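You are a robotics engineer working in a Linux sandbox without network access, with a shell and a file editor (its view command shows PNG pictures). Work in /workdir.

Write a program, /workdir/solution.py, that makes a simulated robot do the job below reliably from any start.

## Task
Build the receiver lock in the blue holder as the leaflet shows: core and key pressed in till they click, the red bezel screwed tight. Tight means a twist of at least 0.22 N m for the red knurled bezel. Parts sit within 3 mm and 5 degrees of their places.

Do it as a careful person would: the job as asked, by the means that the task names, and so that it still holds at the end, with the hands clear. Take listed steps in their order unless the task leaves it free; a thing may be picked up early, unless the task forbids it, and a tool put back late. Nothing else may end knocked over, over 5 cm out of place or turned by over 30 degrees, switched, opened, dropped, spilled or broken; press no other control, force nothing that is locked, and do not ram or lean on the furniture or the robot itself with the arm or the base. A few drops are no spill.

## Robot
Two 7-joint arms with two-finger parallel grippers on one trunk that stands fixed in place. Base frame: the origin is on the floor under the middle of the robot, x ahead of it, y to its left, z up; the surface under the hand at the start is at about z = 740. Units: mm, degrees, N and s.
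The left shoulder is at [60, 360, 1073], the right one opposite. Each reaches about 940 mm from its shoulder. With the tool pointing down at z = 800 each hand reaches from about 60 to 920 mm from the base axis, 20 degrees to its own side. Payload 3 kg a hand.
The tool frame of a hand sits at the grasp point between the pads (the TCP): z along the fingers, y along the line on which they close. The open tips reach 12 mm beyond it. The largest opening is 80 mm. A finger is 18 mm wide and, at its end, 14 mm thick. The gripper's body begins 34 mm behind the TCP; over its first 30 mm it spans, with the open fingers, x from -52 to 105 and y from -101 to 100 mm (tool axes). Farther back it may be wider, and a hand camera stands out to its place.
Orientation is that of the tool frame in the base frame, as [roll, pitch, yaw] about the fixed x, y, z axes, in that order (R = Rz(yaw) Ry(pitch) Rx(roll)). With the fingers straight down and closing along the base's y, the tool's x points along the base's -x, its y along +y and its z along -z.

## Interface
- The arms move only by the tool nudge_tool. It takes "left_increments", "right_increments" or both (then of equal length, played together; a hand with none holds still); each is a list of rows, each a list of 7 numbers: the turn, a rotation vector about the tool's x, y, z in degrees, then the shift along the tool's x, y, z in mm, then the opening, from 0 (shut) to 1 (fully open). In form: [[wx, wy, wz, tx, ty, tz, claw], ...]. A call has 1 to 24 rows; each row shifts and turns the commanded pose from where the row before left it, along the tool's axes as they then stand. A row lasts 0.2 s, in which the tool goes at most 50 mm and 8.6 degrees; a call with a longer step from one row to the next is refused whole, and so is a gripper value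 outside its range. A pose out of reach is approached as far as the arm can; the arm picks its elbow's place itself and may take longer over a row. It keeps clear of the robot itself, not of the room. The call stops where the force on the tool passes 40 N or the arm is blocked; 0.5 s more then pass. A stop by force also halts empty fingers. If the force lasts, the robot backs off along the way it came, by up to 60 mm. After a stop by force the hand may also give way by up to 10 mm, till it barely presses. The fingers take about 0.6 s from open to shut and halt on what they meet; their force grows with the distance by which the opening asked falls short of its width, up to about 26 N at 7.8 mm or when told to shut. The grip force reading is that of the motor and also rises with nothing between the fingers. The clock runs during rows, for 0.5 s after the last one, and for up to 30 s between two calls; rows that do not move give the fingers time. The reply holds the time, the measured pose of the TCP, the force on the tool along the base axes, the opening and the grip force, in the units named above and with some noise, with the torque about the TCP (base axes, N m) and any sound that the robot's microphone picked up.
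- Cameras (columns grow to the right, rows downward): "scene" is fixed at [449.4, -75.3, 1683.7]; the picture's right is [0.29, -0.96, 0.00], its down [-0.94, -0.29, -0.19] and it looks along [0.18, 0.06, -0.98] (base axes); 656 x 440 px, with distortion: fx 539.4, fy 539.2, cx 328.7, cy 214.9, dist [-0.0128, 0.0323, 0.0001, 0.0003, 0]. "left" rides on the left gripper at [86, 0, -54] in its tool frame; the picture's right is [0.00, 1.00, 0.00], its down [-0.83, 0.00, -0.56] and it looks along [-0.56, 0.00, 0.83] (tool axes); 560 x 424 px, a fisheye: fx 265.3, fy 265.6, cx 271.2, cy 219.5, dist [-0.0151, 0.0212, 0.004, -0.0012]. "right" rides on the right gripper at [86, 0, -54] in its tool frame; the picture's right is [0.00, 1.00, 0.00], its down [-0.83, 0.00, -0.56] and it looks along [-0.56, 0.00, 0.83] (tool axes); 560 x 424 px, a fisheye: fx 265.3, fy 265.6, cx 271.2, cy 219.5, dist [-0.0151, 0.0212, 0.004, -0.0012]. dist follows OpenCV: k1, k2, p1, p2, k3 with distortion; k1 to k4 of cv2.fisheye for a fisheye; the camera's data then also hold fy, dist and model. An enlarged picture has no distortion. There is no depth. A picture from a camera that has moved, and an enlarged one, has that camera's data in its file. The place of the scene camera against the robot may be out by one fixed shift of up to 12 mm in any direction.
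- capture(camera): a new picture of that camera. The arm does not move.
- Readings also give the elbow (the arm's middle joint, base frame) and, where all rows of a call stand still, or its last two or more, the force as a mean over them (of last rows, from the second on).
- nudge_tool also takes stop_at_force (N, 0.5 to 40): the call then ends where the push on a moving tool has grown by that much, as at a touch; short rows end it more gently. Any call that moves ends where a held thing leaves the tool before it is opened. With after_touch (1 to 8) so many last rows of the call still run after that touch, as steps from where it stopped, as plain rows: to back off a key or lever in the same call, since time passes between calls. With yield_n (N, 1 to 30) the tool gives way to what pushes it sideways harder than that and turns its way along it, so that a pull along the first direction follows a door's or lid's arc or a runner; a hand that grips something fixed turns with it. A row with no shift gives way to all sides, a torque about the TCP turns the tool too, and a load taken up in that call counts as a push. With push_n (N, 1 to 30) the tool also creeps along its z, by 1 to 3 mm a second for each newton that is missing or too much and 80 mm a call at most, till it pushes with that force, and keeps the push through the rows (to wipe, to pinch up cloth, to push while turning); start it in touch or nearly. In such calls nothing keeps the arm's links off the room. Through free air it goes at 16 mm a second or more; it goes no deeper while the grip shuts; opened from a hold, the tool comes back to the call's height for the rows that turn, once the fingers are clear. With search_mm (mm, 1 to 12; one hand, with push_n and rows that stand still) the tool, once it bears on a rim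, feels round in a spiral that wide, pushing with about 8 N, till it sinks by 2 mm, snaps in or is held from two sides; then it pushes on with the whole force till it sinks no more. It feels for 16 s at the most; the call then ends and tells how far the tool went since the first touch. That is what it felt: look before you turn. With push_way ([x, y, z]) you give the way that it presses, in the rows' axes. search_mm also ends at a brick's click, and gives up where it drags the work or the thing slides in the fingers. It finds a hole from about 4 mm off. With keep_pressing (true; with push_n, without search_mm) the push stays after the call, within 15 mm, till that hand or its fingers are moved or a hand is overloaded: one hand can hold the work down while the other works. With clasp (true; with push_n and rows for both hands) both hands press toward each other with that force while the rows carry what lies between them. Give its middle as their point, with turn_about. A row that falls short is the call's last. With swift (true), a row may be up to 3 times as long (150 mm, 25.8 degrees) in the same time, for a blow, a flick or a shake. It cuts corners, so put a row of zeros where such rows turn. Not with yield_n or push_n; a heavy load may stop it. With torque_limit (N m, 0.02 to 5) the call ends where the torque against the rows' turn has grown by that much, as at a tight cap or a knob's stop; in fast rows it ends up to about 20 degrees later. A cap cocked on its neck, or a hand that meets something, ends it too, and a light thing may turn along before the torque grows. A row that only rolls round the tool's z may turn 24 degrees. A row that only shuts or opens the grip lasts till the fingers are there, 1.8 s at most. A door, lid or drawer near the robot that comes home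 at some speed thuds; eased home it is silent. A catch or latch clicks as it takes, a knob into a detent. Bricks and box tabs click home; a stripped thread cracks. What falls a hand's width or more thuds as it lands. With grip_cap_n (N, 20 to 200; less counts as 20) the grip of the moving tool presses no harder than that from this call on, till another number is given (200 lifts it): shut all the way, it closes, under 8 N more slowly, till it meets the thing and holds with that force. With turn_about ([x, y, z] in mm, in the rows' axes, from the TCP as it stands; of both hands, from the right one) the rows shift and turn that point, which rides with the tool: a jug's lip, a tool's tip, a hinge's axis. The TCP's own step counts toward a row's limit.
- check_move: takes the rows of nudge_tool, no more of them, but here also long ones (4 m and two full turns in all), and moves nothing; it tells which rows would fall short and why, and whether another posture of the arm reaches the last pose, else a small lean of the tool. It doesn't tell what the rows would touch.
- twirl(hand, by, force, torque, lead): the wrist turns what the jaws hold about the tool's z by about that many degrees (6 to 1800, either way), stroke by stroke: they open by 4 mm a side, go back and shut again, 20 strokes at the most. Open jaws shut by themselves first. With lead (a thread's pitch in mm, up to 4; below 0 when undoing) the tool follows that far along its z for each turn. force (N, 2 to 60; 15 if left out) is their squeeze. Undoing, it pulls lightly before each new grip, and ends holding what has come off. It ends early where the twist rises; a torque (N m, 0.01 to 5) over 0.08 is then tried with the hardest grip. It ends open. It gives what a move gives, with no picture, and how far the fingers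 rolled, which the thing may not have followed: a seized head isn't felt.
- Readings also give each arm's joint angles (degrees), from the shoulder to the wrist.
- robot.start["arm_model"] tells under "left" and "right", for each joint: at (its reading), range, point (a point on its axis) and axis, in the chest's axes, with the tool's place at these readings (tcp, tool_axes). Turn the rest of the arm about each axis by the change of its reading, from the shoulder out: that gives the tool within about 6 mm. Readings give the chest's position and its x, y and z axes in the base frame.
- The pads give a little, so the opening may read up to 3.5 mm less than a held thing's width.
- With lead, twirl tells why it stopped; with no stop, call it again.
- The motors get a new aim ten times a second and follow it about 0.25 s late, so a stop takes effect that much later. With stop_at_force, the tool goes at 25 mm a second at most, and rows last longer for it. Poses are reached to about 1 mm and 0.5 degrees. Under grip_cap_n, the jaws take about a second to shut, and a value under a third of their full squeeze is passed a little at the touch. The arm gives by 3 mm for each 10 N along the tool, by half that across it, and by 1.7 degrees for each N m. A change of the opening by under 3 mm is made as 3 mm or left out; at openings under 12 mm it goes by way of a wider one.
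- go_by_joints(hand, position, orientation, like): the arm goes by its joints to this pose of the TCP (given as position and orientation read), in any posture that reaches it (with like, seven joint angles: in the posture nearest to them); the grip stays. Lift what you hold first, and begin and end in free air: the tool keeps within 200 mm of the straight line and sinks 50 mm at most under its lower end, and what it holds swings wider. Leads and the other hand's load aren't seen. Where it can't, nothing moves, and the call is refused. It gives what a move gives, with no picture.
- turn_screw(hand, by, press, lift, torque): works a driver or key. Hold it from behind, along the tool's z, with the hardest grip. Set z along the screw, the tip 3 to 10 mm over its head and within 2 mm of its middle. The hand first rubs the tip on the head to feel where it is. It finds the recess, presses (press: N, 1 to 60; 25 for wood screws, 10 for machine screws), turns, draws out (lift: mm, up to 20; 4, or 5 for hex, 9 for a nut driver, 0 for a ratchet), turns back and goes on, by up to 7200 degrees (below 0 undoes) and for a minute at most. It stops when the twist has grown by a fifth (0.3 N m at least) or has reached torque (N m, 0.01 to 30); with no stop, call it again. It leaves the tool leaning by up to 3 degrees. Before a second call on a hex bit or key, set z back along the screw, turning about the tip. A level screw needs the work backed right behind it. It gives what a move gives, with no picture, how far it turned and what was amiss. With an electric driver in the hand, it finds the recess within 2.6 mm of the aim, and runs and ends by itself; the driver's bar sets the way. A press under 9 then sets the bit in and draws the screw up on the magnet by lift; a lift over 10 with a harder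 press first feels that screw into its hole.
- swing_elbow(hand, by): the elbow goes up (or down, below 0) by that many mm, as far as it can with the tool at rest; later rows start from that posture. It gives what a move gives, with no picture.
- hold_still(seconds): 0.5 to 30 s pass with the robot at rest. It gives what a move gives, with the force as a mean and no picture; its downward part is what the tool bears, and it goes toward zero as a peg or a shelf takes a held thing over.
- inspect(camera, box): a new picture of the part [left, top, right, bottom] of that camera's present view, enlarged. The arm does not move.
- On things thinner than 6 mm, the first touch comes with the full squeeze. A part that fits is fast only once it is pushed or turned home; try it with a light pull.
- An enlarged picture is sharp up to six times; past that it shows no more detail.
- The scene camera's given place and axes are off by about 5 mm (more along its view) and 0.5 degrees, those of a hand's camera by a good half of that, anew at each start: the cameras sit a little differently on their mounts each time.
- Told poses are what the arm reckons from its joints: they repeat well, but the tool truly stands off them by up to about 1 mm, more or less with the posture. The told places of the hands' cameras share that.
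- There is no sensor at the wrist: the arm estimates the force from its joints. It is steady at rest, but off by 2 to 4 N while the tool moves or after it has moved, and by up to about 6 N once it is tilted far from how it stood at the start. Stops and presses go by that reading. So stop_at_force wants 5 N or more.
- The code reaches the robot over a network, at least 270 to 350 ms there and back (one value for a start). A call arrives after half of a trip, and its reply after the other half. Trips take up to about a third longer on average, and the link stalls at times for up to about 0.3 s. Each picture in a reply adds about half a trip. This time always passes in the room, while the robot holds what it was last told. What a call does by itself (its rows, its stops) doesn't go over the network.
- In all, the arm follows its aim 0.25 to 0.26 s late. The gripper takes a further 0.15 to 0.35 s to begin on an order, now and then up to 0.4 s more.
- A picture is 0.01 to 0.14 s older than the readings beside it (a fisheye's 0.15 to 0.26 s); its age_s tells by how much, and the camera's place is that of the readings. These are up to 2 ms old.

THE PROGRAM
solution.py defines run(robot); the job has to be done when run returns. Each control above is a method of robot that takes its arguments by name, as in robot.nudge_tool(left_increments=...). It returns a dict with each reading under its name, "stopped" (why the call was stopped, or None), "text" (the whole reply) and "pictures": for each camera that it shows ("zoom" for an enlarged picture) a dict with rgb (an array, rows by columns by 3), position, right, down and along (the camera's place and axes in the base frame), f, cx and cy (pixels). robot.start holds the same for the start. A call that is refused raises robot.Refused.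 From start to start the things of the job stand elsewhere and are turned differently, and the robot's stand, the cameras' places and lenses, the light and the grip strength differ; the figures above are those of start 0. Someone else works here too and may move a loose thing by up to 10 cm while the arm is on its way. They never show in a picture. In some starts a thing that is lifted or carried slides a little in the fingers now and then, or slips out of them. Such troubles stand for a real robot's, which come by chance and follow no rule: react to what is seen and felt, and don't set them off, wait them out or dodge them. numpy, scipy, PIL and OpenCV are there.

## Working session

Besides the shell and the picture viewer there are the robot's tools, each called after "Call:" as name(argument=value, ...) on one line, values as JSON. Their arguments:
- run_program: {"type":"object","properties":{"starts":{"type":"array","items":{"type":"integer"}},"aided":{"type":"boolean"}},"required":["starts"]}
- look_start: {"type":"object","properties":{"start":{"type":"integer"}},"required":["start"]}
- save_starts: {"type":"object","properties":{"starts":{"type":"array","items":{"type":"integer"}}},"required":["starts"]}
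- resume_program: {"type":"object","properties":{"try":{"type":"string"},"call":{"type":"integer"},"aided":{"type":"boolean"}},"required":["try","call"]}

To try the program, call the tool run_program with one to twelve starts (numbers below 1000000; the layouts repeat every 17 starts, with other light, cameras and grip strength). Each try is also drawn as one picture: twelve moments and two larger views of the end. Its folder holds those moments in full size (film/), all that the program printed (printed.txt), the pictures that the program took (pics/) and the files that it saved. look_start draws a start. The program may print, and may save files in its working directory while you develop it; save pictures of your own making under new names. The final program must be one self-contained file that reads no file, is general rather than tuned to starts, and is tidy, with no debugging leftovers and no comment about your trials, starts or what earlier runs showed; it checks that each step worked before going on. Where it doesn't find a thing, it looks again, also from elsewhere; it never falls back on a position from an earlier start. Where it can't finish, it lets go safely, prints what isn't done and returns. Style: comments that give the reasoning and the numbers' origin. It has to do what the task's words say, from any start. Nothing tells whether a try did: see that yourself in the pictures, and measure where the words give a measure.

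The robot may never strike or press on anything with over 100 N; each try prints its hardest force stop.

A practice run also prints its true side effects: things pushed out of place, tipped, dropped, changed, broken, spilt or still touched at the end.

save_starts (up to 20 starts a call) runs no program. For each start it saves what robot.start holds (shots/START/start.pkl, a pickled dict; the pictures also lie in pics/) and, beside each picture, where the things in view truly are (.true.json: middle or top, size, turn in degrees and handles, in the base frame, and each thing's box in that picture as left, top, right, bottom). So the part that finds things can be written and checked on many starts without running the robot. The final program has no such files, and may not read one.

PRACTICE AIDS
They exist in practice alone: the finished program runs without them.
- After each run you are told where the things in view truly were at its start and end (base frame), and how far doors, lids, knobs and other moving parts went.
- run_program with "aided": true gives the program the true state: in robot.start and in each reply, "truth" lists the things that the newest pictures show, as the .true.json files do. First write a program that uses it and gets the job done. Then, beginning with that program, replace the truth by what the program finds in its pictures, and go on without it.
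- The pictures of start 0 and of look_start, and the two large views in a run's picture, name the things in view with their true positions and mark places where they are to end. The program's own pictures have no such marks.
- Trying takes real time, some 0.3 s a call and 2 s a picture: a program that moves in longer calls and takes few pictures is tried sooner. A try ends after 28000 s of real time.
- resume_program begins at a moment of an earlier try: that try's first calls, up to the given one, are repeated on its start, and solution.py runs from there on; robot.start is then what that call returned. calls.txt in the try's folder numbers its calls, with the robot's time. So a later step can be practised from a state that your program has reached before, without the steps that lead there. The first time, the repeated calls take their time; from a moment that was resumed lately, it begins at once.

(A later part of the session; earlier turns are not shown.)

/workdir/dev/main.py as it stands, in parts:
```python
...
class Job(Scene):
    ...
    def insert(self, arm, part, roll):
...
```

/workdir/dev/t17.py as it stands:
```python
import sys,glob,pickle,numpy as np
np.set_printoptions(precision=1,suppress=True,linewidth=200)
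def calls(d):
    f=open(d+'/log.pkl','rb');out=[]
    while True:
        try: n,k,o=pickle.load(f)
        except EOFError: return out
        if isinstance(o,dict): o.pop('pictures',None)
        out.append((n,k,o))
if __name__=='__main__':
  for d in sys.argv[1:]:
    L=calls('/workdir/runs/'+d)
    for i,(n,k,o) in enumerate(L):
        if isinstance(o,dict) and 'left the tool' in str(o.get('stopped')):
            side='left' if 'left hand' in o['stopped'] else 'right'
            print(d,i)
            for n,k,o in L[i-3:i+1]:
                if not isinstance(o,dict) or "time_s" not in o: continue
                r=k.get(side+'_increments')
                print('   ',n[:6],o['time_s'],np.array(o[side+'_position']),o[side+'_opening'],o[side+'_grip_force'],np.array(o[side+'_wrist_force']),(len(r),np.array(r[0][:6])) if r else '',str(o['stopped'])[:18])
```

View /workdir/start0/pics/000_scene.png

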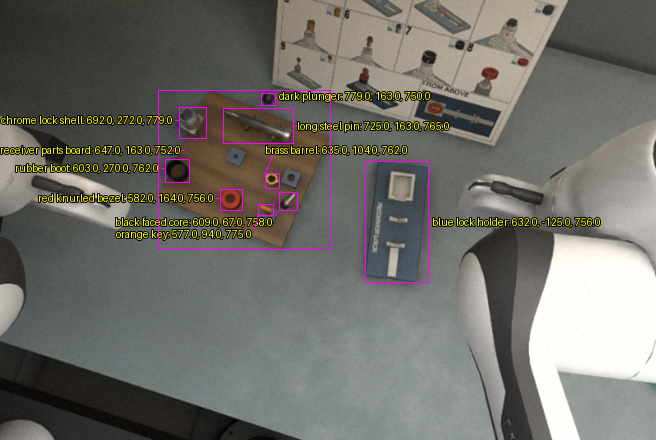

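```bash
cd /workdir; sed -n 120,225p runs/021_start1/out.txt | cut -c1-200 | grep -v '^    s'; python3 - <<'E'
import sys; sys.path.insert(0,'dev')
from t17 import *
L=calls('/workdir/runs/021_start1')
for i,(n,k,o) in enumerate(L):
    if isinstance(o,str):
        p=[x for x in L[:i] if isinstance(x[2],dict) and 'left_position' in x[2]][-1][2]
        s=k['hand']
        print(i,n,{a:np.array(b) if not isinstance(b,str) else b for a,b in k.items()},'from',p[s+'_position'],p[s+'_orientation'],p[s+'_joint angles'])
E
```

```text
[ 379] swung right 256.4 0.71 [ 0.47  0.1  -0.93 -0.09  1.    0.   -0.41]
[ 392] call nudge_tool right 271.8 None stopped in row 12 (right hand): the force on the tool changed by as much as was asked; the commanded pose now 
[ 392] pushed 33.02 38.14 [ 3.3 -0.9 -0.5]
[ 398] holder 0.63 1602.27 [-0.56 -0.56  0.77] [-0.11  0.06 -0.04]
[ 398] lock 0.59 [0.09 0.07 0.68] [ 0.04 -0.06 -0.44]
[ 398] review 0.5 327.23 [0.09 0.47 0.11] [ 0.78  0.16 -0.  ] [0.49, 0.49, 0.32, 0.32, 0.32, 0.3, 0.31, 0.26, 0.26, 0.26, 0.28, 0.22, 0.26, 0.23, 0.21, 0.18] [([695.0, -175.0, 771.0], 90, -81.0)]
[ 398] ===== plunger 278.5
[ 398] SAVED plunger calls 134
[ 405] pick plunger left 1.14 29.7 [-0.14  5.86  6.02] [ 0.02 -0.98  0.21]
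[ 410] swung right 288.7 0.5 [-0.1  -0.    0.01 -0.05  0.28  0.05 -0.18]
[ 414] swung left 294.3 0.34 [-1.04 -0.29  1.15 -0.03 -1.25 -0.03  0.58]
[ 415] aim 0.7 0.7 176.01 [0.44 0.02 0.79] [ 0.19  0.12 -0.14]
[ 417] aim 0.68 0.67 191.44 [-0.26  0.39 -0.1 ] [0.08 0.02 0.06]
[ 422] at grip [ 0.24 -0.3   0.57] [-0.6  0.4  2.9]
[ 424] closed 18.5 40.7 [-0.4  0.3  2.9]
[ 427] held 0.68 0.68 [0.55 0.   0.59] [-0.    0.1  -0.09] 18.5 40.7
[ 427] seating inf 102.57
[ 427] meet [540.   0. 850.] [ 0.   -0.94 -0.34] 1.36 [-0.85  0.37 -0.38]
plunger: go_by_joints was refused: it found no way there; nothing moved
[ 431] TROUBLE [([731.0, 300.0, 880.0], 90, 9.0)]
[ 432] held 0.68 0.68 [ 0.04  0.01 -0.03] [0.   0.03 0.07] 18.5 41.2
[ 432] seating inf 102.6
[ 432] meet [540.   0. 850.] [ 0.   -0.94 -0.34] 1.57 [-0.85  0.37 -0.38]
plunger: go_by_joints was refused: it found no way there; nothing moved
[ 436] TROUBLE [([731.0, 300.0, 943.0], 90, 9.0)]
[ 437] held 0.68 0.68 [ 0.03 -0.   -0.02] [-0.    0.04 -0.02] 18.5 41.2
[ 437] seating inf 102.63
[ 438] meet [540.   0. 850.] [ 0.   -0.94 -0.34] 1.62 [-0.85  0.37 -0.38]
plunger: go_by_joints was refused: it found no way there; nothing moved
[ 440] TROUBLE [([731.0, 300.0, 943.0], 90, 9.0)]
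[ 441] held 0.68 0.68 [-0.  0.  0.] [ 0.   -0.01  0.02] 18.5 41.2
[ 441] seating inf 102.63
[ 441] meet [540.   0. 850.] [ 0.   -0.94 -0.34] 1.37 [-0.85  0.37 -0.38]
plunger: go_by_joints was refused: it found no way there; nothing moved
[ 443] TROUBLE [([731.0, 300.0, 943.0], 90, 9.0)]
[ 444] held 0.67 0.67 [-0.  0.  0.] [0.   0.01 0.01] 18.5 41.2
[ 444] seating inf 102.63
[ 445] meet [540.   0. 850.] [ 0.   -0.94 -0.34] 1.7 [-0.85  0.37 -0.38]
plunger: go_by_joints was refused: it found no way there; nothing moved
[ 447] TROUBLE [([731.0, 300.0, 943.0], 90, 9.0)]
[ 448] held 0.68 0.68 [ 0.01 -0.   -0.01] [-0.    0.   -0.02] 18.5 41.2
[ 448] seating inf 102.64
[ 448] meet [540.   0. 850.] [ 0.   -0.94 -0.34] 1.5 [-0.85  0.37 -0.38]
plunger: go_by_joints was refused: it found no way there; nothing moved
[ 450] TROUBLE [([731.0, 300.0, 943.0], 90, 9.0)]
[ 451] held 0.68 0.68 [-0.04  0.    0.03] [ 0.   -0.02  0.03] 18.5 41.2
[ 451] seating inf 102.61
[ 452] meet [540.   0. 850.] [ 0.   -0.94 -0.34] 1.49 [-0.85  0.37 -0.38]
plunger: go_by_joints was refused: it found no way there; nothing moved
[ 454] TROUBLE [([731.0, 300.0, 943.0], 90, 9.0)]
[ 455] held 0.68 0.68 [ 0.05  0.   -0.04] [-0.    0.05 -0.  ] 18.5 41.2
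[ 455] seating inf 102.67
[ 455] set down plunger [526.75  -0.02 755.72] [ 0.22  0.   -0.98] 90
[ 464] call nudge_tool left 337.4 None stopped in row 9 (left hand): the force on the tool changed by as much as was asked; the commanded pose now li
[ 468] swung left 345.2 0.55 [ 0.22 -0.23 -0.19  0.28 -0.13 -0.34  0.04]
[ 469] swung right 348.0 0.86 [-1.09  0.1   1.18 -0.05 -1.12  0.14  0.81]
[ 472] swung right 350.9 0.63 [ 0.38  0.   -0.4  -0.1   0.84  0.25 -0.47]
[ 473] examined plunger 0.6 [530.41  -0.18 750.53] [ 1.   -0.02  0.01] [([530.0, 0.0, 750.0], 90, -91.0)]
[ 483] pick plunger left 1.29 29.7 [2.78 5.17 6.08] [-0.46 -0.86  0.2 ]
[ 490] swung right 364.5 0.73 [ 0.1  -0.1  -0.19  0.05 -0.02  0.05 -0.08]
[ 492] swung left 369.0 0.82 [ 0.22  0.02 -0.09 -0.01 -0.6   0.1   0.55]
[ 493] aim 0.69 0.69 177.58 [ 0.14 -0.28 -0.05] [0.01 0.29 0.15]
[ 496] aim 0.69 0.68 191.28 [-0.02  0.14  0.19] [ 0.03  0.14 -0.  ]
[ 501] at grip [ 0.33 -0.09  0.3 ] [-0.6 -0.3  1.3]
[ 502] closed 18.5 40.8 [-0.4 -0.3  1.3]
[ 505] held 0.8 0.8 [-0.26  0.03  0.36] [-0.   -0.01 -0.19] 18.5 40.6
[ 505] seating inf 101.8
[ 506] meet [540.   0. 850.] [ 0.   -0.94 -0.34] 1.74 [-0.85  0.36 -0.39]
plunger: go_by_joints was refused: it found no way there; nothing moved
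[ 509] TROUBLE [([530.0, 0.0, 879.0], 90, -91.0)]
[ 510] held 0.78 0.77 [ 0.11  0.03 -0.11] [ 0.   -0.08  0.07] 18.5 40.9
[ 510] seating inf 101.72
[ 510] meet [540.   0. 850.] [ 0.   -0.94 -0.34] 1.38 [-0.85  0.36 -0.39]
[ 518] swung left 396.2 0.44 [-2.71 -0.04  2.94 -0.06 -0.65 -1.04  0.14]
[ 521] held 0.44 0.71 [ 3.91 -0.01 -0.28] [-0.01  8.43 -0.09] 18.5 41.3
[ 521] SLID [ 2.19 -0.04  1.56] [-0.    2.16 -0.25]
plunger: the plunger has slid
[ 522] TROUBLE [([540.0, -9.0, 847.0], 68, 141.0)]
[ 523] held 0.71 0.71 [-0.06  0.01  0.04] [-0.    0.04 -0.05] 18.5 41.3
[ 523] seating inf 103.93
[ 524] set down plunger [528.04   6.92 753.49] [ 0.17 -0.87 -0.46] 90
[ 526] call nudge_tool left 402.0 None stopped in row 5 (left hand): the force on the tool passed its limit at 78 N (the readings are from after the 
plunger: stopped in row 5 (left hand): the force on the tool passed its limit at 78 N (the readings are from after the stop); the commanded pose is now the measured one
[ 527] TROUBLE [([535.0, -5.0, 811.0], 79, 135.0)]
Not built in: plunger, barrel, core, boot, bezel, key
[ 529] set down plunger [529.35   7.23 753.37] [ 0.   -0.9  -0.44] 90
[ 531] call nudge_tool left 407.0 None stopped in row 3 (left hand): the force on the tool passed its limit at 212 N (the readings are from after the
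151 go_by_joints {'hand': 'left', 'position': array([540. ,   0. , 886.7]), 'orientation': array([-112.8,   28. ,  168.8]), 'like': array([ 21.1,  26. ,   2.8, 124.3,  99.9,  60. , -88.9])} from [731.7, 296.8, 887.1] [179.6, 12.4, -80.8] [32.9, 40.5, -30.0, 93.5, 9.0, 54.7, 102.2]
155 go_by_joints {'hand': 'left', 'position': array([540.,   0., 950.]), 'orientation': array([-112.8,   28. ,  168.8]), 'like': array([ 22. ,  17.6,   2.1, 126.6,  97. ,  59.4, -81.9])} from [732.1, 296.9, 950.4] [179.6, 12.4, -80.8] [34.0, 35.3, -31.7, 91.8, 6.8, 61.1, 102.4]
158 go_by_joints {'hand': 'left', 'position': array([540.,   0., 950.]), 'orientation': array([-112.8,   28. ,  168.8]), 'like': array([ 22. ,  17.6,   2.1, 126.6,  97. ,  59.4, -81.9])} from [732.1, 296.9, 950.4] [179.6, 12.4, -80.8] [34.0, 35.3, -31.7, 91.8, 6.8, 61.1, 102.4]
161 go_by_joints {'hand': 'left', 'position': array([540.,   0., 950.]), 'orientation': array([-112.8,   28. ,  168.8]), 'like': array([ 22. ,  17.6,   2.1, 126.6,  97. ,  59.4, -81.9])} from [732.1, 296.9, 950.4] [179.6, 12.4, -80.8] [34.0, 35.3, -31.7, 91.8, 6.8, 61.1, 102.4]
164 go_by_joints {'hand': 'left', 'position': array([540.,   0., 950.]), 'orientation': array([-112.8,   28. ,  168.8]), 'like': array([ 22. ,  17.6,   2.1, 126.6,  97. ,  59.4, -81.9])} from [732.1, 296.9, 950.4] [179.6, 12.4, -80.8] [34.0, 35.3, -31.7, 91.8, 6.8, 61.1, 102.4]
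167 go_by_joints {'hand': 'left', 'position': array([540.,   0., 950.]), 'orientation': array([-112.8,   28. ,  168.8]), 'like': array([ 22. ,  17.6,   2.1, 126.6,  97. ,  59.4, -81.9])} from [732.1, 296.9, 950.4] [179.6, 12.4, -80.8] [34.0, 35.3, -31.7, 91.8, 6.8, 61.1, 102.4]
170 go_by_joints {'hand': 'left', 'position': array([540.,   0., 950.]), 'orientation': array([-112.8,   28. ,  168.8]), 'like': array([ 22. ,  17.6,   2.1, 126.6,  97. ,  59.4, -81.9])} from [732.1, 296.9, 950.4] [179.6, 12.4, -80.8] [34.0, 35.3, -31.7, 91.8, 6.8, 61.1, 102.4]
200 go_by_joints {'hand': 'left', 'position': array([540. ,   0. , 886.8]), 'orientation': array([-112.8,   28. ,  168.8]), 'like': array([ 21.1,  26. ,   2.8, 124.3,  99.9,  60. , -88.9])} from [526.7, -0.1, 886.1] [-179.9, 11.7, 179.4] [34.5, 19.5, 3.4, 125.3, -17.9, 27.0, 52.5]
```

```bash
cd /workdir; sed -n 275,392p runs/021_start3/out.txt | cut -c1-200 | grep -v '^    s' | grep -v swung
```

```text
[ 692] held 0.33 0.33 [-2.4  -0.01  1.11] [ 0.41 -1.68 -0.15] 32.4 1.9
[ 692] seating 0.02 1.8
[ 698] held 0.44 0.44 [-2.09 -0.01  2.34] [-0.73  0.73 -0.44] 32.4 1.9
boot: the boot has slid
[ 699] TROUBLE [([627.0, -172.0, 890.0], 2, -111.0)]
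[ 701] held 0.44 0.44 [ 0.24  0.03 -0.22] [-0.03 -0.04 -0.29] 32.4 1.9
[ 701] seating 0.06 1.08
[ 705] held 0.45 0.45 [-0.33 -0.08  0.26] [-0.47  0.19 -0.84] 32.4 2.1
[ 705] holder 0.46 2373.05 [-0.79 -1.12 -0.27] [ 0.14  0.02 -0.55]
[ 705] lock 0.36 [-0.59 -0.39  0.03] [-0.3   0.38 -0.13]
[ 715] held 0.44 0.38 [ 0.14  0.07 -0.13] [ 0.68 -0.24  1.11] 32.4 2.0
[ 716] holder 0.52 4006.52 [ 0.3   0.08 -0.57] [-0.06  0.45  0.38]
[ 717] lock 0.44 [-0.16  0.04  0.11] [-0.1   0.08 -0.37]
[ 723] lined up [-0.2  -0.26  2.6 ] [-0.42 -0.2  -0.1 ] [0.6 0.6 0.3]
[ 735] call nudge_tool right 557.3 None stopped in row 24 (right hand): the force on the tool changed by as much as was asked; the commanded pose now 
[ 739] call nudge_tool right 559.3 None stopped in row 6 (right hand): the force on the tool changed by as much as was asked; the commanded pose now l
[ 739] lowered 14 [ 0.21  0.74 17.27] [0.3 0.3 0.9]
boot: the boot didn't go in
[ 746] TROUBLE [([626.0, -172.0, 871.0], 14, -128.0)]
[ 747] held 0.28 0.29 [-1.13  0.11 -1.27] [-0.45 -7.16 -1.72] 34.6 7.5
[ 747] seating 0.35 8.28
[ 758] held 0.25 0.28 [ 1.    0.13 -0.9 ] [ 0.6  -2.31 -1.09] 34.6 7.1
boot: the boot doesn't show in the fingers
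[ 759] TROUBLE [([626.0, -177.0, 891.0], 6, -23.0)]
[ 761] held 0.26 0.31 [ 1.14  0.12 -1.06] [ 0.44 -2.35 -0.53] 34.6 7.1
[ 761] SLID [ 6.23 -0.05 -3.08] [ 0.03 -4.   -0.45]
[ 761] seating 0.49 12.27
[ 761] set down boot [467.39   2.36 762.52] [ 0.16 -0.14 -0.98] 0
[ 786] examined boot 0.59 [469.03   2.23 753.06] [ 0. -0.  1.] [([469.0, 2.0, 753.0], 0, 77.0)]
[ 786] pick boot right 0.35 45.8 [ 0.  0. 24.] [ 0.  0. -1.]
[ 794] aim 0.64 0.64 487.08 [-0.67 -0.66 -0.75] [-0.17  0.2  -0.09]
[ 797] aim 0.62 0.59 431.01 [ 0.09 -0.08  0.01] [ 0.02 -0.12  0.11]
[ 802] at grip [-0.32  0.35  0.37] [-0.4  0.7 -0.3]
[ 804] closed 32.2 2.7 [-0.3  0.6 -0.3]
[ 809] held 0.39 0.35 [-2.46  0.17  1.03] [-0.29 -2.62  0.92] 32.1 1.8
[ 809] seating 0.03 2.31
[ 815] held 0.41 0.46 [-0.55  0.01  0.5 ] [-0.05  0.14 -2.44] 32.1 1.2
[ 815] SLID [-1.91  0.01  2.18] [ 0.12  1.99 -1.32]
boot: the boot has slid
[ 816] TROUBLE [([630.0, -177.0, 889.0], 2, 51.0)]
[ 818] held 0.46 0.46 [ 0.16 -0.   -0.15] [-0.35 -0.1  -0.22] 32.1 1.2
[ 818] seating 0.49 0.48
[ 829] held 0.4 0.39 [ 0.37  0.08 -0.4 ] [ 0.88  1.4  -0.81] 32.1 1.4
[ 829] holder 0.37 2639.07 [-0.08  0.58  0.06] [-0.22  0.41  0.43]
[ 830] lock 0.29 [ 0.28 -0.21 -0.43] [-0.23  0.21 -0.1 ]
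[ 842] held 0.38 0.38 [ 0.07 -0.06  0.04] [-0.38 -0.72 -1.07] 32.1 1.6
[ 843] holder 0.45 4563.11 [ 0.2   0.09 -0.28] [-0.36  0.46 -0.  ]
[ 844] lock 0.36 [ 0.02 -0.01 -0.19] [ 0.03 -0.05 -0.37]
[ 851] lined up [-0.22 -0.17  2.22] [ 0.02  0.19 -0.33] [ 0.7 -0.5 -0.1]
[ 863] call nudge_tool right 652.3 None stopped in row 22 (right hand): the force on the tool changed by as much as was asked; the commanded pose now 
[ 870] call nudge_tool right 654.8 None stopped in row 8 (right hand): the force on the tool changed by as much as was asked; the commanded pose now l
[ 870] lowered 14 [ 0.27  0.24 18.04] [0.3 0.9 0.2]
boot: the boot didn't go in
[ 878] TROUBLE [([626.0, -174.0, 871.0], 12, -129.0)]
[ 880] held 0.25 0.26 [ 0.8  -0.12 -2.52] [-0.44 -3.43 -1.5 ] 34.6 9.2
[ 880] seating 0.26 3.19
[ 892] held 0.26 0.26 [ 0.38 -0.05 -0.34] [-0.24  0.58  0.82] 34.6 9.0
[ 893] holder 0.47 2279.82 [0.36 0.49 0.29] [-0.17  0.1   0.36]
[ 893] lock 0.4 [-0.05 -0.02 -0.07] [-0.08  0.08  0.26]
[ 904] held 0.25 0.29 [ 0.14 -0.06  0.05] [-0.86 -1.19  1.01] 34.6 9.2
boot: the boot doesn't show in the fingers
[ 906] TROUBLE [([628.0, -176.0, 852.0], 9, -35.0)]
[ 908] held 0.24 0.29 [ 0.17 -0.03 -0.04] [-0.66 -0.8   1.2 ] 34.6 9.2
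boot: the boot doesn't show in the fingers
[ 909] TROUBLE [([628.0, -176.0, 852.0], 9, -35.0)]
[ 911] held 0.24 0.28 [0.12 0.02 0.09] [-0.5  -1.31  0.86] 34.6 9.2
boot: the boot doesn't show in the fingers
[ 912] TROUBLE [([628.0, -176.0, 852.0], 9, -35.0)]
[ 913] held 0.25 0.29 [0.13 0.01 0.08] [-0.56 -1.3   0.52] 34.6 9.2
boot: the boot doesn't show in the fingers
[ 915] TROUBLE [([628.0, -176.0, 852.0], 9, -35.0)]
[ 916] held 0.24 0.29 [0.14 0.01 0.08] [-0.62 -1.29  0.58] 34.6 9.2
[ 916] SLID [ 4.25  0.05 -1.42] [ 0.17 -2.86 -0.68]
[ 917] seating 0.36 5.47
[ 930] held 0.24 0.28 [ 0.45 -0.1  -1.33] [-0.23 -2.12 -0.84] 34.6 8.8
boot: the boot doesn't show in the fingers
[ 932] TROUBLE [([630.0, -176.0, 887.0], 7, -158.0)]
Not built in: boot, bezel, key
```

```bash
cd /workdir; for d in runs/02[01]_start*; do awk -v d=$(basename $d) '/=====/{p=$0; sub(/.*===== /,"",p); sub(/ .*/,"",p)} /\] review/{s=$0; sub(/^\[ *[0-9]+\] review/,"",s); gsub(/\[[0-9., ]+\] \[\(/,"[(",s); print p,d,s}' $d/out.txt; done | sort -s -k1,1 | cut -c1-150
```

```text
barrel 020_start4  0.7 192.92 [-0.04 -0.04 -0.59] [ 0.4  -0.04  0.03] [([583.0, -223.0, 807.0], 0, 18.0)]
barrel 020_start6  0.66 177.57 [ 0.56 -0.35 -0.92] [-0.07 -0.3  -0.67] [([567.0, -64.0, 807.0], 0, -18.0)]
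barrel 021_start0  0.66 183.27 [-0.51 -0.2  -0.98] [0.03 0.12 1.17] [([689.0, -116.0, 807.0], 0, 11.0)]
barrel 021_start2  0.62 214.45 [-0.28  0.24 -0.25] [ 0.44  0.22 -0.55] [([739.0, -176.0, 807.0], 0, -91.0)]
barrel 021_start3  0.63 194.21 [ 0.78  0.07 -0.53] [-0.27 -0.53 -0.45] [([628.0, -175.0, 807.0], 0, 127.0)]
barrel 021_start6  0.63 175.13 [ 0.75  0.31 -0.8 ] [ 0.14 -0.38 -0.34] [([567.0, -64.0, 807.0], 0, -18.0)]
barrel 021_start7  0.57 155.16 [ 0.91 -0.39 -1.16] [-0.36 -0.12 -0.36] [([563.0, -280.0, 807.0], 0, 43.0)]
barrel 021_start8  0.66 212.09 [ 0.14  0.22 -0.43] [ 0.1   0.   -0.88] [([589.0, -146.0, 807.0], 0, -74.0)]
bezel 020_start4  0.75 286.22 [-0.71  0.14  4.47] [ 0.64  0.42 -0.03] [([583.0, -223.0, 821.0], 0, 105.0)]
bezel 020_start4  0.82 281.49 [-0.37  0.27  0.22] [0.21 0.71 0.01] [([583.0, -223.0, 817.0], 0, 81.0)]
bezel 021_start0  0.8 307.05 [ 0.35 -0.33  4.77] [-0.44 -0.15  6.6 ] [([688.0, -116.0, 821.0], 0, -120.0)]
bezel 021_start0  0.81 281.22 [ 0.32 -0.33  0.69] [ 0.11  0.31 -6.29] [([689.0, -116.0, 817.0], 0, -145.0)]
bezel 021_start7  0.71 289.12 [ 0.04 -0.44  3.52] [0.27 0.59 1.53] [([563.0, -279.0, 821.0], 0, -108.0)]
bezel 021_start7  0.73 277.49 [-0.76 -0.    1.09] [0.13 0.7  0.25] [([563.0, -280.0, 817.0], 0, -130.0)]
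bezel 021_start8  0.79 296.49 [-0.34  0.31  3.6 ] [-0.73 -0.18 -3.84] [([589.0, -146.0, 821.0], 0, -32.0)]
bezel 021_start8  0.82 283.75 [ 0.03 -0.07 -0.05] [-0.    0.01  2.16] [([589.0, -146.0, 817.0], 0, -57.0)]
boot 020_start4  0.56 320.65 [0.8  0.35 0.1 ] [ 0.74 -0.8   4.25] [([583.0, -222.0, 797.0], 0, 177.0)]
boot 021_start0  0.56 282.91 [ 0.4  -0.1  -1.12] [-1.55 -1.85 -3.72] [([688.0, -115.0, 797.0], 0, -50.0)]
boot 021_start2  0.17 339.09 [-1.51 -2.51  2.98] [-8.86  3.22 -0.01] [([738.0, -173.0, 820.0], 18, 2.0)]
boot 021_start2  0.3 425.4 [-0.1  -1.06 21.5 ] [-2.92  5.04  0.04] [([738.0, -173.0, 820.0], 18, 2.0)]
boot 021_start2  0.21 406.67 [ 0.92  0.01 22.67] [0.26 3.98 0.14] [([738.0, -173.0, 820.0], 18, 2.0)]
boot 021_start2  0.17 337.94 [-1.48 -2.44  2.85] [-8.67  3.06 -0.85] [([738.0, -173.0, 820.0], 18, 2.0)]
boot 021_start2  0.3 425.05 [ 0.16 -0.97 21.61] [-3.06  4.6   0.17] [([738.0, -173.0, 820.0], 18, 2.0)]
boot 021_start2  0.21 406.29 [ 1.04  0.08 22.66] [0.57 3.56 0.04] [([738.0, -173.0, 820.0], 18, 2.0)]
boot 021_start2  0.16 335.57 [-1.5  -2.55  2.74] [-8.69  3.23 -1.2 ] [([738.0, -173.0, 820.0], 18, 2.0)]
boot 021_start2  0.29 422.64 [-0.4  -1.21 21.3 ] [-1.92  5.51  0.12] [([738.0, -173.0, 820.0], 18, 2.0)]
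boot 021_start2  0.22 407.58 [ 0.76 -0.09 22.63] [-0.1   5.07  0.21] [([738.0, -173.0, 820.0], 18, 2.0)]
boot 021_start2  0.17 336.77 [-1.61 -2.59  3.07] [-9.29  3.31 -0.38] [([738.0, -173.0, 820.0], 18, 2.0)]
boot 021_start7  0.47 303.99 [-0.36  0.83 -0.38] [ 0.63  1.42 -0.03] [([562.0, -279.0, 797.0], 0, 73.0)]
boot 021_start8  0.34 386.83 [ 0.13  0.16 17.08] [-2.33  3.53 -0.23] [([590.0, -147.0, 815.0], 10, -128.0)]
boot 021_start8  0.49 361.66 [-0.38 -0.05 17.32] [ 0.18 10.1   8.84] [([590.0, -147.0, 815.0], 10, -128.0)]
boot 021_start8  0.52 263.01 [ 0.61  0.52 -1.01] [-0.63 -0.16  1.64] [([589.0, -147.0, 797.0], 0, -124.0)]
core 020_start4  0.67 226.04 [ 0.09  0.12 -0.49] [ 0.   -0.38 -1.16] [([582.0, -222.0, 814.0], 0, -163.0)]
core 021_start0  0.63 219.32 [-0.43 -0.35 -0.89] [-0.71 -0.22 -0.17] [([689.0, -115.0, 814.0], 0, 11.0)]
core 021_start2  0.6 217.21 [-0.16 -0.22 -0.51] [0.27 0.52 0.1 ] [([739.0, -176.0, 814.0], 0, -90.0)]
core 021_start3  0.67 212.07 [ 0.09  0.27 -0.28] [ 0.07 -0.07 -0.58] [([629.0, -175.0, 814.0], 0, -54.0)]
core 021_start6  0.62 221.94 [ 0.37  0.39 -0.61] [ 0.49 -0.27  0.61] [([567.0, -63.0, 814.0], 0, -18.0)]
core 021_start7  0.65 220.9 [ 0.69 -0.03 -0.65] [ 0.   -0.44  0.05] [([563.0, -279.0, 814.0], 0, 43.0)]
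core 021_start8  0.67 226.06 [ 0.28  0.23 -0.28] [-0.2  -0.24  0.64] [([590.0, -146.0, 814.0], 0, 107.0)]
key 020_start4  0.73 115.26 [-0.15  0.1   0.4 ] [ 0.29  0.75 -0.3 ] [([585.0, -222.0, 833.0], 1, -163.0)]
key 021_start0  0.62 133.93 [ 0.06 -0.24 -0.16] [-0.5 -1.6 -0.5] [([690.0, -115.0, 833.0], 1, -168.0)]
key 021_start7  0.74 113.24 [-0.99  0.26  1.87] [-0.45  1.39 -0.03] [([564.0, -279.0, 834.0], 1, -134.0)]
key 021_start8  0.51 136.65 [ 0.5   0.72 -0.65] [ 0.21  0.56 -1.16] [([590.0, -147.0, 833.0], 1, -74.0)]
pin 020_start4  0.57 437.76 [ 0.4  -1.38 32.13] [-0.2   0.63 -2.12] [([664.0, -196.0, 771.0], 90, 108.0)]
pin 020_start4  0.64 328.04 [ 0.21 -0.72  0.07] [0.25 0.03 0.01] [([633.0, -206.0, 771.0], 90, 107.0)]
pin 020_start6  0.07 291.15 [-0.94 -0.6  -1.38] [-0.54  0.5   0.05] [([648.0, -89.0, 771.0], 90, -107.0)]
pin 020_start6  0.51 436.84 [ 0.07 -0.38 31.79] [ 0.42 -0.37 -0.5 ] [([648.0, -89.0, 771.0], 90, -107.0)]
pin 020_start6  0.54 329.51 [0.55 0.82 0.01] [1.02 0.06 0.92] [([617.0, -80.0, 771.0], 90, -109.0)]
pin 020_start9  0.48 436.56 [ 0.15 -1.09 32.47] [-0.71 -0.52 -0.04] [([684.0, -58.0, 771.0], 90, -74.0)]
pin 020_start9  0.44 421.99 [ 0.36  0.15 31.87] [-0.07  0.01  0.46] [([684.0, -58.0, 771.0], 90, -74.0)]
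pin 020_start9  0.51 435.61 [ 0.41 -0.94 32.01] [ 0.08  0.21 -0.02] [([684.0, -58.0, 771.0], 90, -74.0)]
pin 020_start9  0.49 443.79 [-0.11 -1.12 32.13] [-0.41 -0.07  3.95] [([684.0, -58.0, 771.0], 90, -74.0)]
pin 020_start9  0.43 444.16 [-0.33 -0.61 32.61] [-0.7  -0.08 -0.04] [([684.0, -58.0, 771.0], 90, -74.0)]
pin 020_start9  0.47 435.75 [-0.2  -0.45 31.85] [ 0.28 -0.35 -0.45] [([684.0, -58.0, 771.0], 90, -74.0)]
pin 020_start9  0.52 434.66 [ 0.03 -0.6  31.73] [ 0.11 -0.45 -5.55] [([684.0, -58.0, 771.0], 90, -74.0)]
pin 020_start9  0.41 444.18 [-0.41 -0.12 32.23] [-0.1  -0.68 -0.03] [([684.0, -58.0, 771.0], 90, -74.0)]
pin 020_start9  0.52 434.67 [-0.14 -0.73 31.98] [-0.17 -0.33 -0.24] [([684.0, -58.0, 771.0], 90, -74.0)]
pin 021_start0  0.5 408.83 [-0.31  0.39 33.12] [-0.38 -0.16 -4.51] [([604.0, -130.0, 771.0], 90, -80.0)]
pin 021_start0  0.46 303.85 [-0.22 -1.61  0.33] [-1.57 -0.24 -4.05] [([637.0, -124.0, 771.0], 90, 100.0)]
pin 021_start1  0.44 437.77 [ 0.07 -0.82 33.02] [-0.54 -0.37 -0.05] [([727.0, -168.0, 771.0], 90, -79.0)]
pin 021_start1  0.5 327.23 [0.09 0.47 0.11] [ 0.78  0.16 -0.  ] [([695.0, -175.0, 771.0], 90, -81.0)]
pin 021_start2  0.55 421.77 [-0.52 -1.68 32.24] [-0.96  1.05  0.19] [([740.0, -91.0, 771.0], 90, -180.0)]
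pin 021_start2  0.57 320.46 [-0.38  0.2  -0.12] [ 0.67  0.57 -3.11] [([740.0, -123.0, 771.0], 90, 179.0)]
pin 021_start3  0.58 435.15 [ 0.33 -1.25 32.67] [-0.61  0.08 -3.55] [([680.0, -243.0, 771.0], 90, 37.0)]
pin 021_start3  0.56 318.82 [ 0.17 -1.05 -0.16] [-0.41 -0.02 11.07] [([660.0, -217.0, 771.0], 90, 36.0)]
pin 021_start6  0.37 434.82 [-0.59 -0.17 32.79] [-0.4  -0.09 -0.01] [([648.0, -89.0, 771.0], 90, 73.0)]
pin 021_start6  0.56 325.44 [-0.54 -0.31  0.24] [0.3  0.05 0.06] [([617.0, -80.0, 771.0], 90, 71.0)]
pin 021_start7  0.52 433.03 [ 0.2  -0.99 33.33] [-0.94  0.37 -0.09] [([624.0, -220.0, 771.0], 90, 134.0)]
pin 021_start7  0.46 317.33 [-0.   -0.47  0.12] [-0.51 -0.03 -2.07] [([601.0, -243.0, 771.0], 90, 134.0)]
pin 021_start8  0.47 421.87 [ 0.21 -1.15 31.19] [-0.6  -0.59  0.01] [([614.0, -227.0, 771.0], 90, 17.0)]
pin 021_start8  0.47 314.69 [-0.08  0.24 -0.4 ] [ 0.68 -0.7   3.94] [([605.0, -196.0, 771.0], 90, 16.0)]
plunger 020_start4  0.57 46.1 [-0.08 -0.19 -0.71] [ 0.22  0.08 -0.  ] [([583.0, -223.0, 784.0], 0, -63.0)]
plunger 020_start6  0.56 49.28 [-0.55 -0.07  1.26] [-0.01 -0.21 -0.  ] [([567.0, -64.0, 784.0], 0, 89.0)]
plunger 021_start0  0.57 50.99 [ 0.33 -0.16 -0.61] [-0.    0.16 -0.01] [([689.0, -116.0, 784.0], 0, -99.0)]
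plunger 021_start2  0.54 50.9 [ 0.04  0.03 -1.3 ] [0.15 0.04 0.  ] [([739.0, -176.0, 784.0], 0, -27.0)]
plunger 021_start3  0.58 47.58 [ 0.09 -0.2  -1.27] [-0.14  0.08 -0.01] [([628.0, -175.0, 784.0], 0, -135.0)]
plunger 021_start6  0.56 48.49 [-0.5  -0.03  0.98] [ 0.11 -0.22 -0.  ] [([567.0, -64.0, 784.0], 0, 104.0)]
plunger 021_start7  0.65 52.61 [-0.51  0.07  0.98] [ 0.03 -0.35  0.  ] [([563.0, -280.0, 784.0], 0, 99.0)]
plunger 021_start8  0.57 50.1 [ 0.32 -0.03 -0.93] [-0.1   0.03  0.  ] [([589.0, -146.0, 784.0], 0, 135.0)]
shell 020_start4  0.54 594.08 [-0.66 -0.15  1.24] [ 0.01  0.02 -0.47] [([583.0, -223.0, 790.0], 0, -162.0)]
shell 020_start6  0.56 573.15 [-0.58 -0.3   1.05] [-0.21  0.03  0.4 ] [([567.0, -64.0, 790.0], 0, 163.0)]
shell 020_start9  0.48 589.96 [ 0.13 -0.27  0.81] [-0.02  0.07  0.69] [([603.0, -81.0, 790.0], 0, 16.0)]
shell 021_start0  0.52 613.72 [0.49 0.03 0.74] [-0.24 -0.15 -0.05] [([688.0, -116.0, 790.0], 0, 10.0)]
shell 021_start1  0.51 581.65 [-0.48 -0.3   1.14] [-0.12  0.26 -0.04] [([643.0, -185.0, 790.0], 0, -170.0)]
shell 021_start2  0.49 570.24 [-0.39  0.61  1.  ] [ 0.35  0.07 -0.11] [([739.0, -176.0, 790.0], 0, -90.0)]
shell 021_start3  0.58 561.11 [-0.37 -0.01  1.02] [-0.18 -0.05 -0.35] [([628.0, -175.0, 790.0], 0, 127.0)]
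shell 021_start5  0.56 591.41 [-0.8   0.34  1.1 ] [-0.11  0.12 -0.02] [([598.0, -166.0, 790.0], 0, 169.0)]
shell 021_start6  0.52 593.21 [-0.37  0.15  0.83] [-0.4  -0.03 -0.54] [([567.0, -63.0, 790.0], 0, 163.0)]
shell 021_start7  0.51 575.56 [-0.66 -0.17  0.61] [ 0.07  0.39 -0.41] [([563.0, -280.0, 790.0], 0, -136.0)]
shell 021_start8  0.59 600.91 [ 0.39 -0.11  0.93] [ 0.09 -0.04  0.17] [([590.0, -146.0, 790.0], 0, -73.0)]
```

```bash
cd /workdir; for d in runs/02[01]_start*; do awk -v d=$(basename $d) '/=====/{p=$0; sub(/.*===== /,"",p); sub(/ .*/,"",p)} /\] (lowered|pressed|down) /{s=$0; sub(/^\[ *[0-9]+\] /,"",s); print p,d,s}' $d/out.txt; done | grep -v 020_start0 | sort -s -k1,1 | cut -c1-100 | awk '{ if (c[$1]++<12) print }'
```

```text
barrel 020_start4 lowered 7.5 [-0.09  0.37  6.76] [-0.8  0.1  0.7]
barrel 020_start6 lowered 9.0 [ 0.07 -0.36  8.73] [ 1.2 -2.  -1.1]
barrel 021_start0 lowered 8.0 [ 0.43 -0.24  8.52] [-1.   1.6  2.8]
barrel 021_start2 lowered 8.0 [0.12 0.09 8.31] [1.  0.9 0.5]
barrel 021_start3 lowered 8.5 [ 0.72 -0.3   8.23] [ 0.6 -0.3 -0.4]
barrel 021_start6 lowered 8.0 [-0.46 -0.21  7.66] [ 2.7  0.3 -0.1]
barrel 021_start7 lowered 7.5 [-0.43  0.24  8.42] [1.9 0.  1.3]
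barrel 021_start8 lowered 8.5 [-0.56 -0.03  8.45] [0.6 0.4 1.1]
bezel 020_start4 lowered 5 [ 0.08 -0.29  4.23] [ 1.8  1.7 -1.4]
bezel 020_start4 down [ 0.18 -0.19  4.13] [1.8 1.6 0.7]
bezel 021_start0 lowered 5 [-0.66  0.42  4.35] [-1.3  1.8  2.3]
bezel 021_start0 down [-0.66  0.42  4.25] [-0.4  1.7  2.2]
bezel 021_start7 lowered 5 [-0.33  0.24  4.23] [ 1.6  0.3 -1.3]
bezel 021_start7 down [-0.03  0.64  4.03] [ 1.6  0.3 -0.1]
bezel 021_start8 lowered 5 [ 0.14 -0.04  4.17] [ 0.6  0.3 -1.2]
bezel 021_start8 down [ 0.14 -0.04  4.17] [0.5 0.4 0.6]
boot 020_start4 lowered 14 [ 1.11  0.15 14.82] [1.2 1.6 2.5]
boot 021_start0 lowered 14 [ 0.06 -0.19 14.18] [ 0.4 -0.9  2.1]
boot 021_start2 lowered 14 [-0.42  0.26 15.65] [-1.2  1.   5.7]
boot 021_start3 lowered 14 [ 0.21  0.74 17.27] [0.3 0.3 0.9]
boot 021_start3 lowered 14 [ 0.27  0.24 18.04] [0.3 0.9 0.2]
boot 021_start6 lowered 14 [ 1.69 -1.08 19.43] [ 1.6 -0.9  1.5]
boot 021_start7 lowered 14 [ 0.76 -0.65 15.45] [-0.3 -0.4  4.6]
boot 021_start8 lowered 14 [ 0.34  0.02 18.01] [0.8 0.1 1.5]
boot 021_start8 lowered 14 [-0.84  0.48 13.63] [-1.1  0.1 -0.5]
boot 021_start8 lowered 14 [-0.12 -1.67 15.02] [ 0.4 -2.4 -0.4]
core 020_start4 lowered 4 [-0.07  0.36  4.36] [-0.1  0.4  1.5]
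core 020_start4 pressed [-0.07  0.86 -0.94] [ 0.4  0.4 11.8]
core 021_start0 lowered 4 [ 0.6  -0.19  4.96] [-0.5 -2.   1.8]
core 021_start0 pressed [ 0.4  -0.59 -1.04] [-1.1 -0.8  7.2]
core 021_start2 lowered 4 [0.17 0.02 2.89] [1.3 0.7 0.1]
core 021_start2 pressed [ 0.47  0.12 -0.71] [-1.  0.  6.]
core 021_start3 lowered 4 [0.11 0.15 5.89] [-0.4  1.1  0.6]
core 021_start3 pressed [ 0.11 -0.75  0.39] [-3.6  2.3 15.5]
core 021_start6 lowered 4 [-0.91 -0.05  4.5 ] [-0.2 -0.2  3.4]
core 021_start6 pressed [ 0.29  0.05 -0.5 ] [-2.3 -1.2 11.2]
core 021_start7 lowered 4 [-0.57  0.33  3.23] [ 0.5 -1.8  1.2]
core 021_start7 pressed [ 0.13  0.63 -1.07] [-0.5 -0.9  8.1]
key 020_start4 lowered 4 [-0.14  0.24  5.11] [ 0.6 -0.9  4.4]
key 020_start4 pressed [-0.24  0.24  0.81] [-0.3 -1.5  5.1]
key 021_start0 lowered 4 [-0.71  0.08  5.98] [-3.  -0.8  7.1]
key 021_start0 pressed [-0.61  0.08  1.38] [-2.3 -1.5  5.7]
key 021_start7 lowered 4 [-0.75 -0.33  4.72] [0.  0.5 3.7]
key 021_start7 pressed [-0.55 -0.43  2.12] [-0.6  0.3  4.1]
key 021_start8 lowered 4 [0.43 0.46 6.33] [0.7 0.9 5. ]
key 021_start8 lowered 4 [0.04 0.57 5.12] [-0.3  2.   4.9]
key 021_start8 pressed [0.34 0.37 0.82] [-0.1  2.1  4.5]
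pin 020_start4 lowered 2 [-0.57 -0.16  2.11] [-0.4 -0.8 -0.4]
pin 020_start4 down [-0.17  0.04  0.91] [-0.3 -0.6  1.2]
pin 020_start6 lowered 2 [0.16 0.38 1.71] [ 1.1 -1.9  1.7]
pin 020_start6 down [0.16 0.08 1.41] [ 1.2 -2.   2.8]
pin 020_start9 lowered 2 [-0.14  0.24  1.78] [-1.2  0.3 -1.2]
pin 020_start9 down [-0.14 -0.06  1.18] [-1.   0.1  0.2]
pin 021_start0 lowered 2 [-0.51  0.29  2.22] [ 0.5 -0.3 -0.1]
pin 021_start0 down [-0.21  0.19  0.72] [ 0.8 -0.6  0.1]
pin 021_start1 lowered 2 [0.13 0.26 2.44] [ 0.6  0.2 -1.9]
pin 021_start1 down [0.23 0.16 1.04] [ 1.   0.  -1.9]
pin 021_start2 lowered 2 [ 0.17 -0.38  1.65] [-0.5 -1.8 -0.3]
pin 021_start2 down [ 0.27 -0.68 -0.05] [-1.1 -1.1  2.9]
plunger 020_start4 lowered 33.5 [ 0.46  0.61 33.18] [0.2 2.2 2.7]
plunger 020_start6 lowered 34.0 [ 0.32 -0.39 33.45] [ 1.5 -0.5 -0.1]
plunger 021_start0 lowered 30.5 [-0.13 -0.63 29.22] [-0.7  2.2  3.4]
plunger 021_start2 lowered 34.0 [ 0.07  0.06 34.06] [0.  1.7 0.4]
plunger 021_start3 lowered 34.5 [-0.02 -0.15 34.34] [-0.5  0.9 -0.1]
plunger 021_start6 lowered 34.0 [ 0.09 -0.67 34.05] [ 2.1 -0.5  0.4]
plunger 021_start7 lowered 34.0 [ 0.11  0.2  33.52] [ 0.3 -1.   1.7]
plunger 021_start8 lowered 35.0 [ 0.26  0.13 35.92] [-0.2 -0.6 -0.4]
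shell 020_start4 lowered 2 [-0.55 -0.39  1.63] [1.2 0.2 0.2]
shell 020_start4 down [-0.45 -0.39  1.23] [ 1.3 -0.3 -0.7]
shell 020_start6 lowered 2 [-0.49 -0.5   2.37] [-1.3 -0.9  1.3]
shell 020_start6 down [-0.29 -0.4   1.27] [-1.1 -0.4  1.4]
shell 020_start9 lowered 2 [0.04 0.03 2.02] [-1.   0.2 -1.4]
shell 020_start9 down [ 0.24 -0.17  0.82] [-0.7  0.1  0.2]
shell 021_start0 lowered 2 [-0.22  0.16  2.23] [ 0.5 -1.  -1.5]
shell 021_start0 down [-0.02 -0.04  0.73] [ 0.6 -1.1  0.3]
shell 021_start1 lowered 2 [-0.28  0.35  2.  ] [-1.9 -0.8 -0.5]
shell 021_start1 down [ 0.22 -0.45  0.8 ] [-2.1 -0.9  0.7]
shell 021_start2 lowered 2 [-0.75 -0.56  1.63] [ 0.6  2.6 -1. ]
shell 021_start2 down [-0.55 -0.56  1.33] [0.8 2.6 0.9]
```

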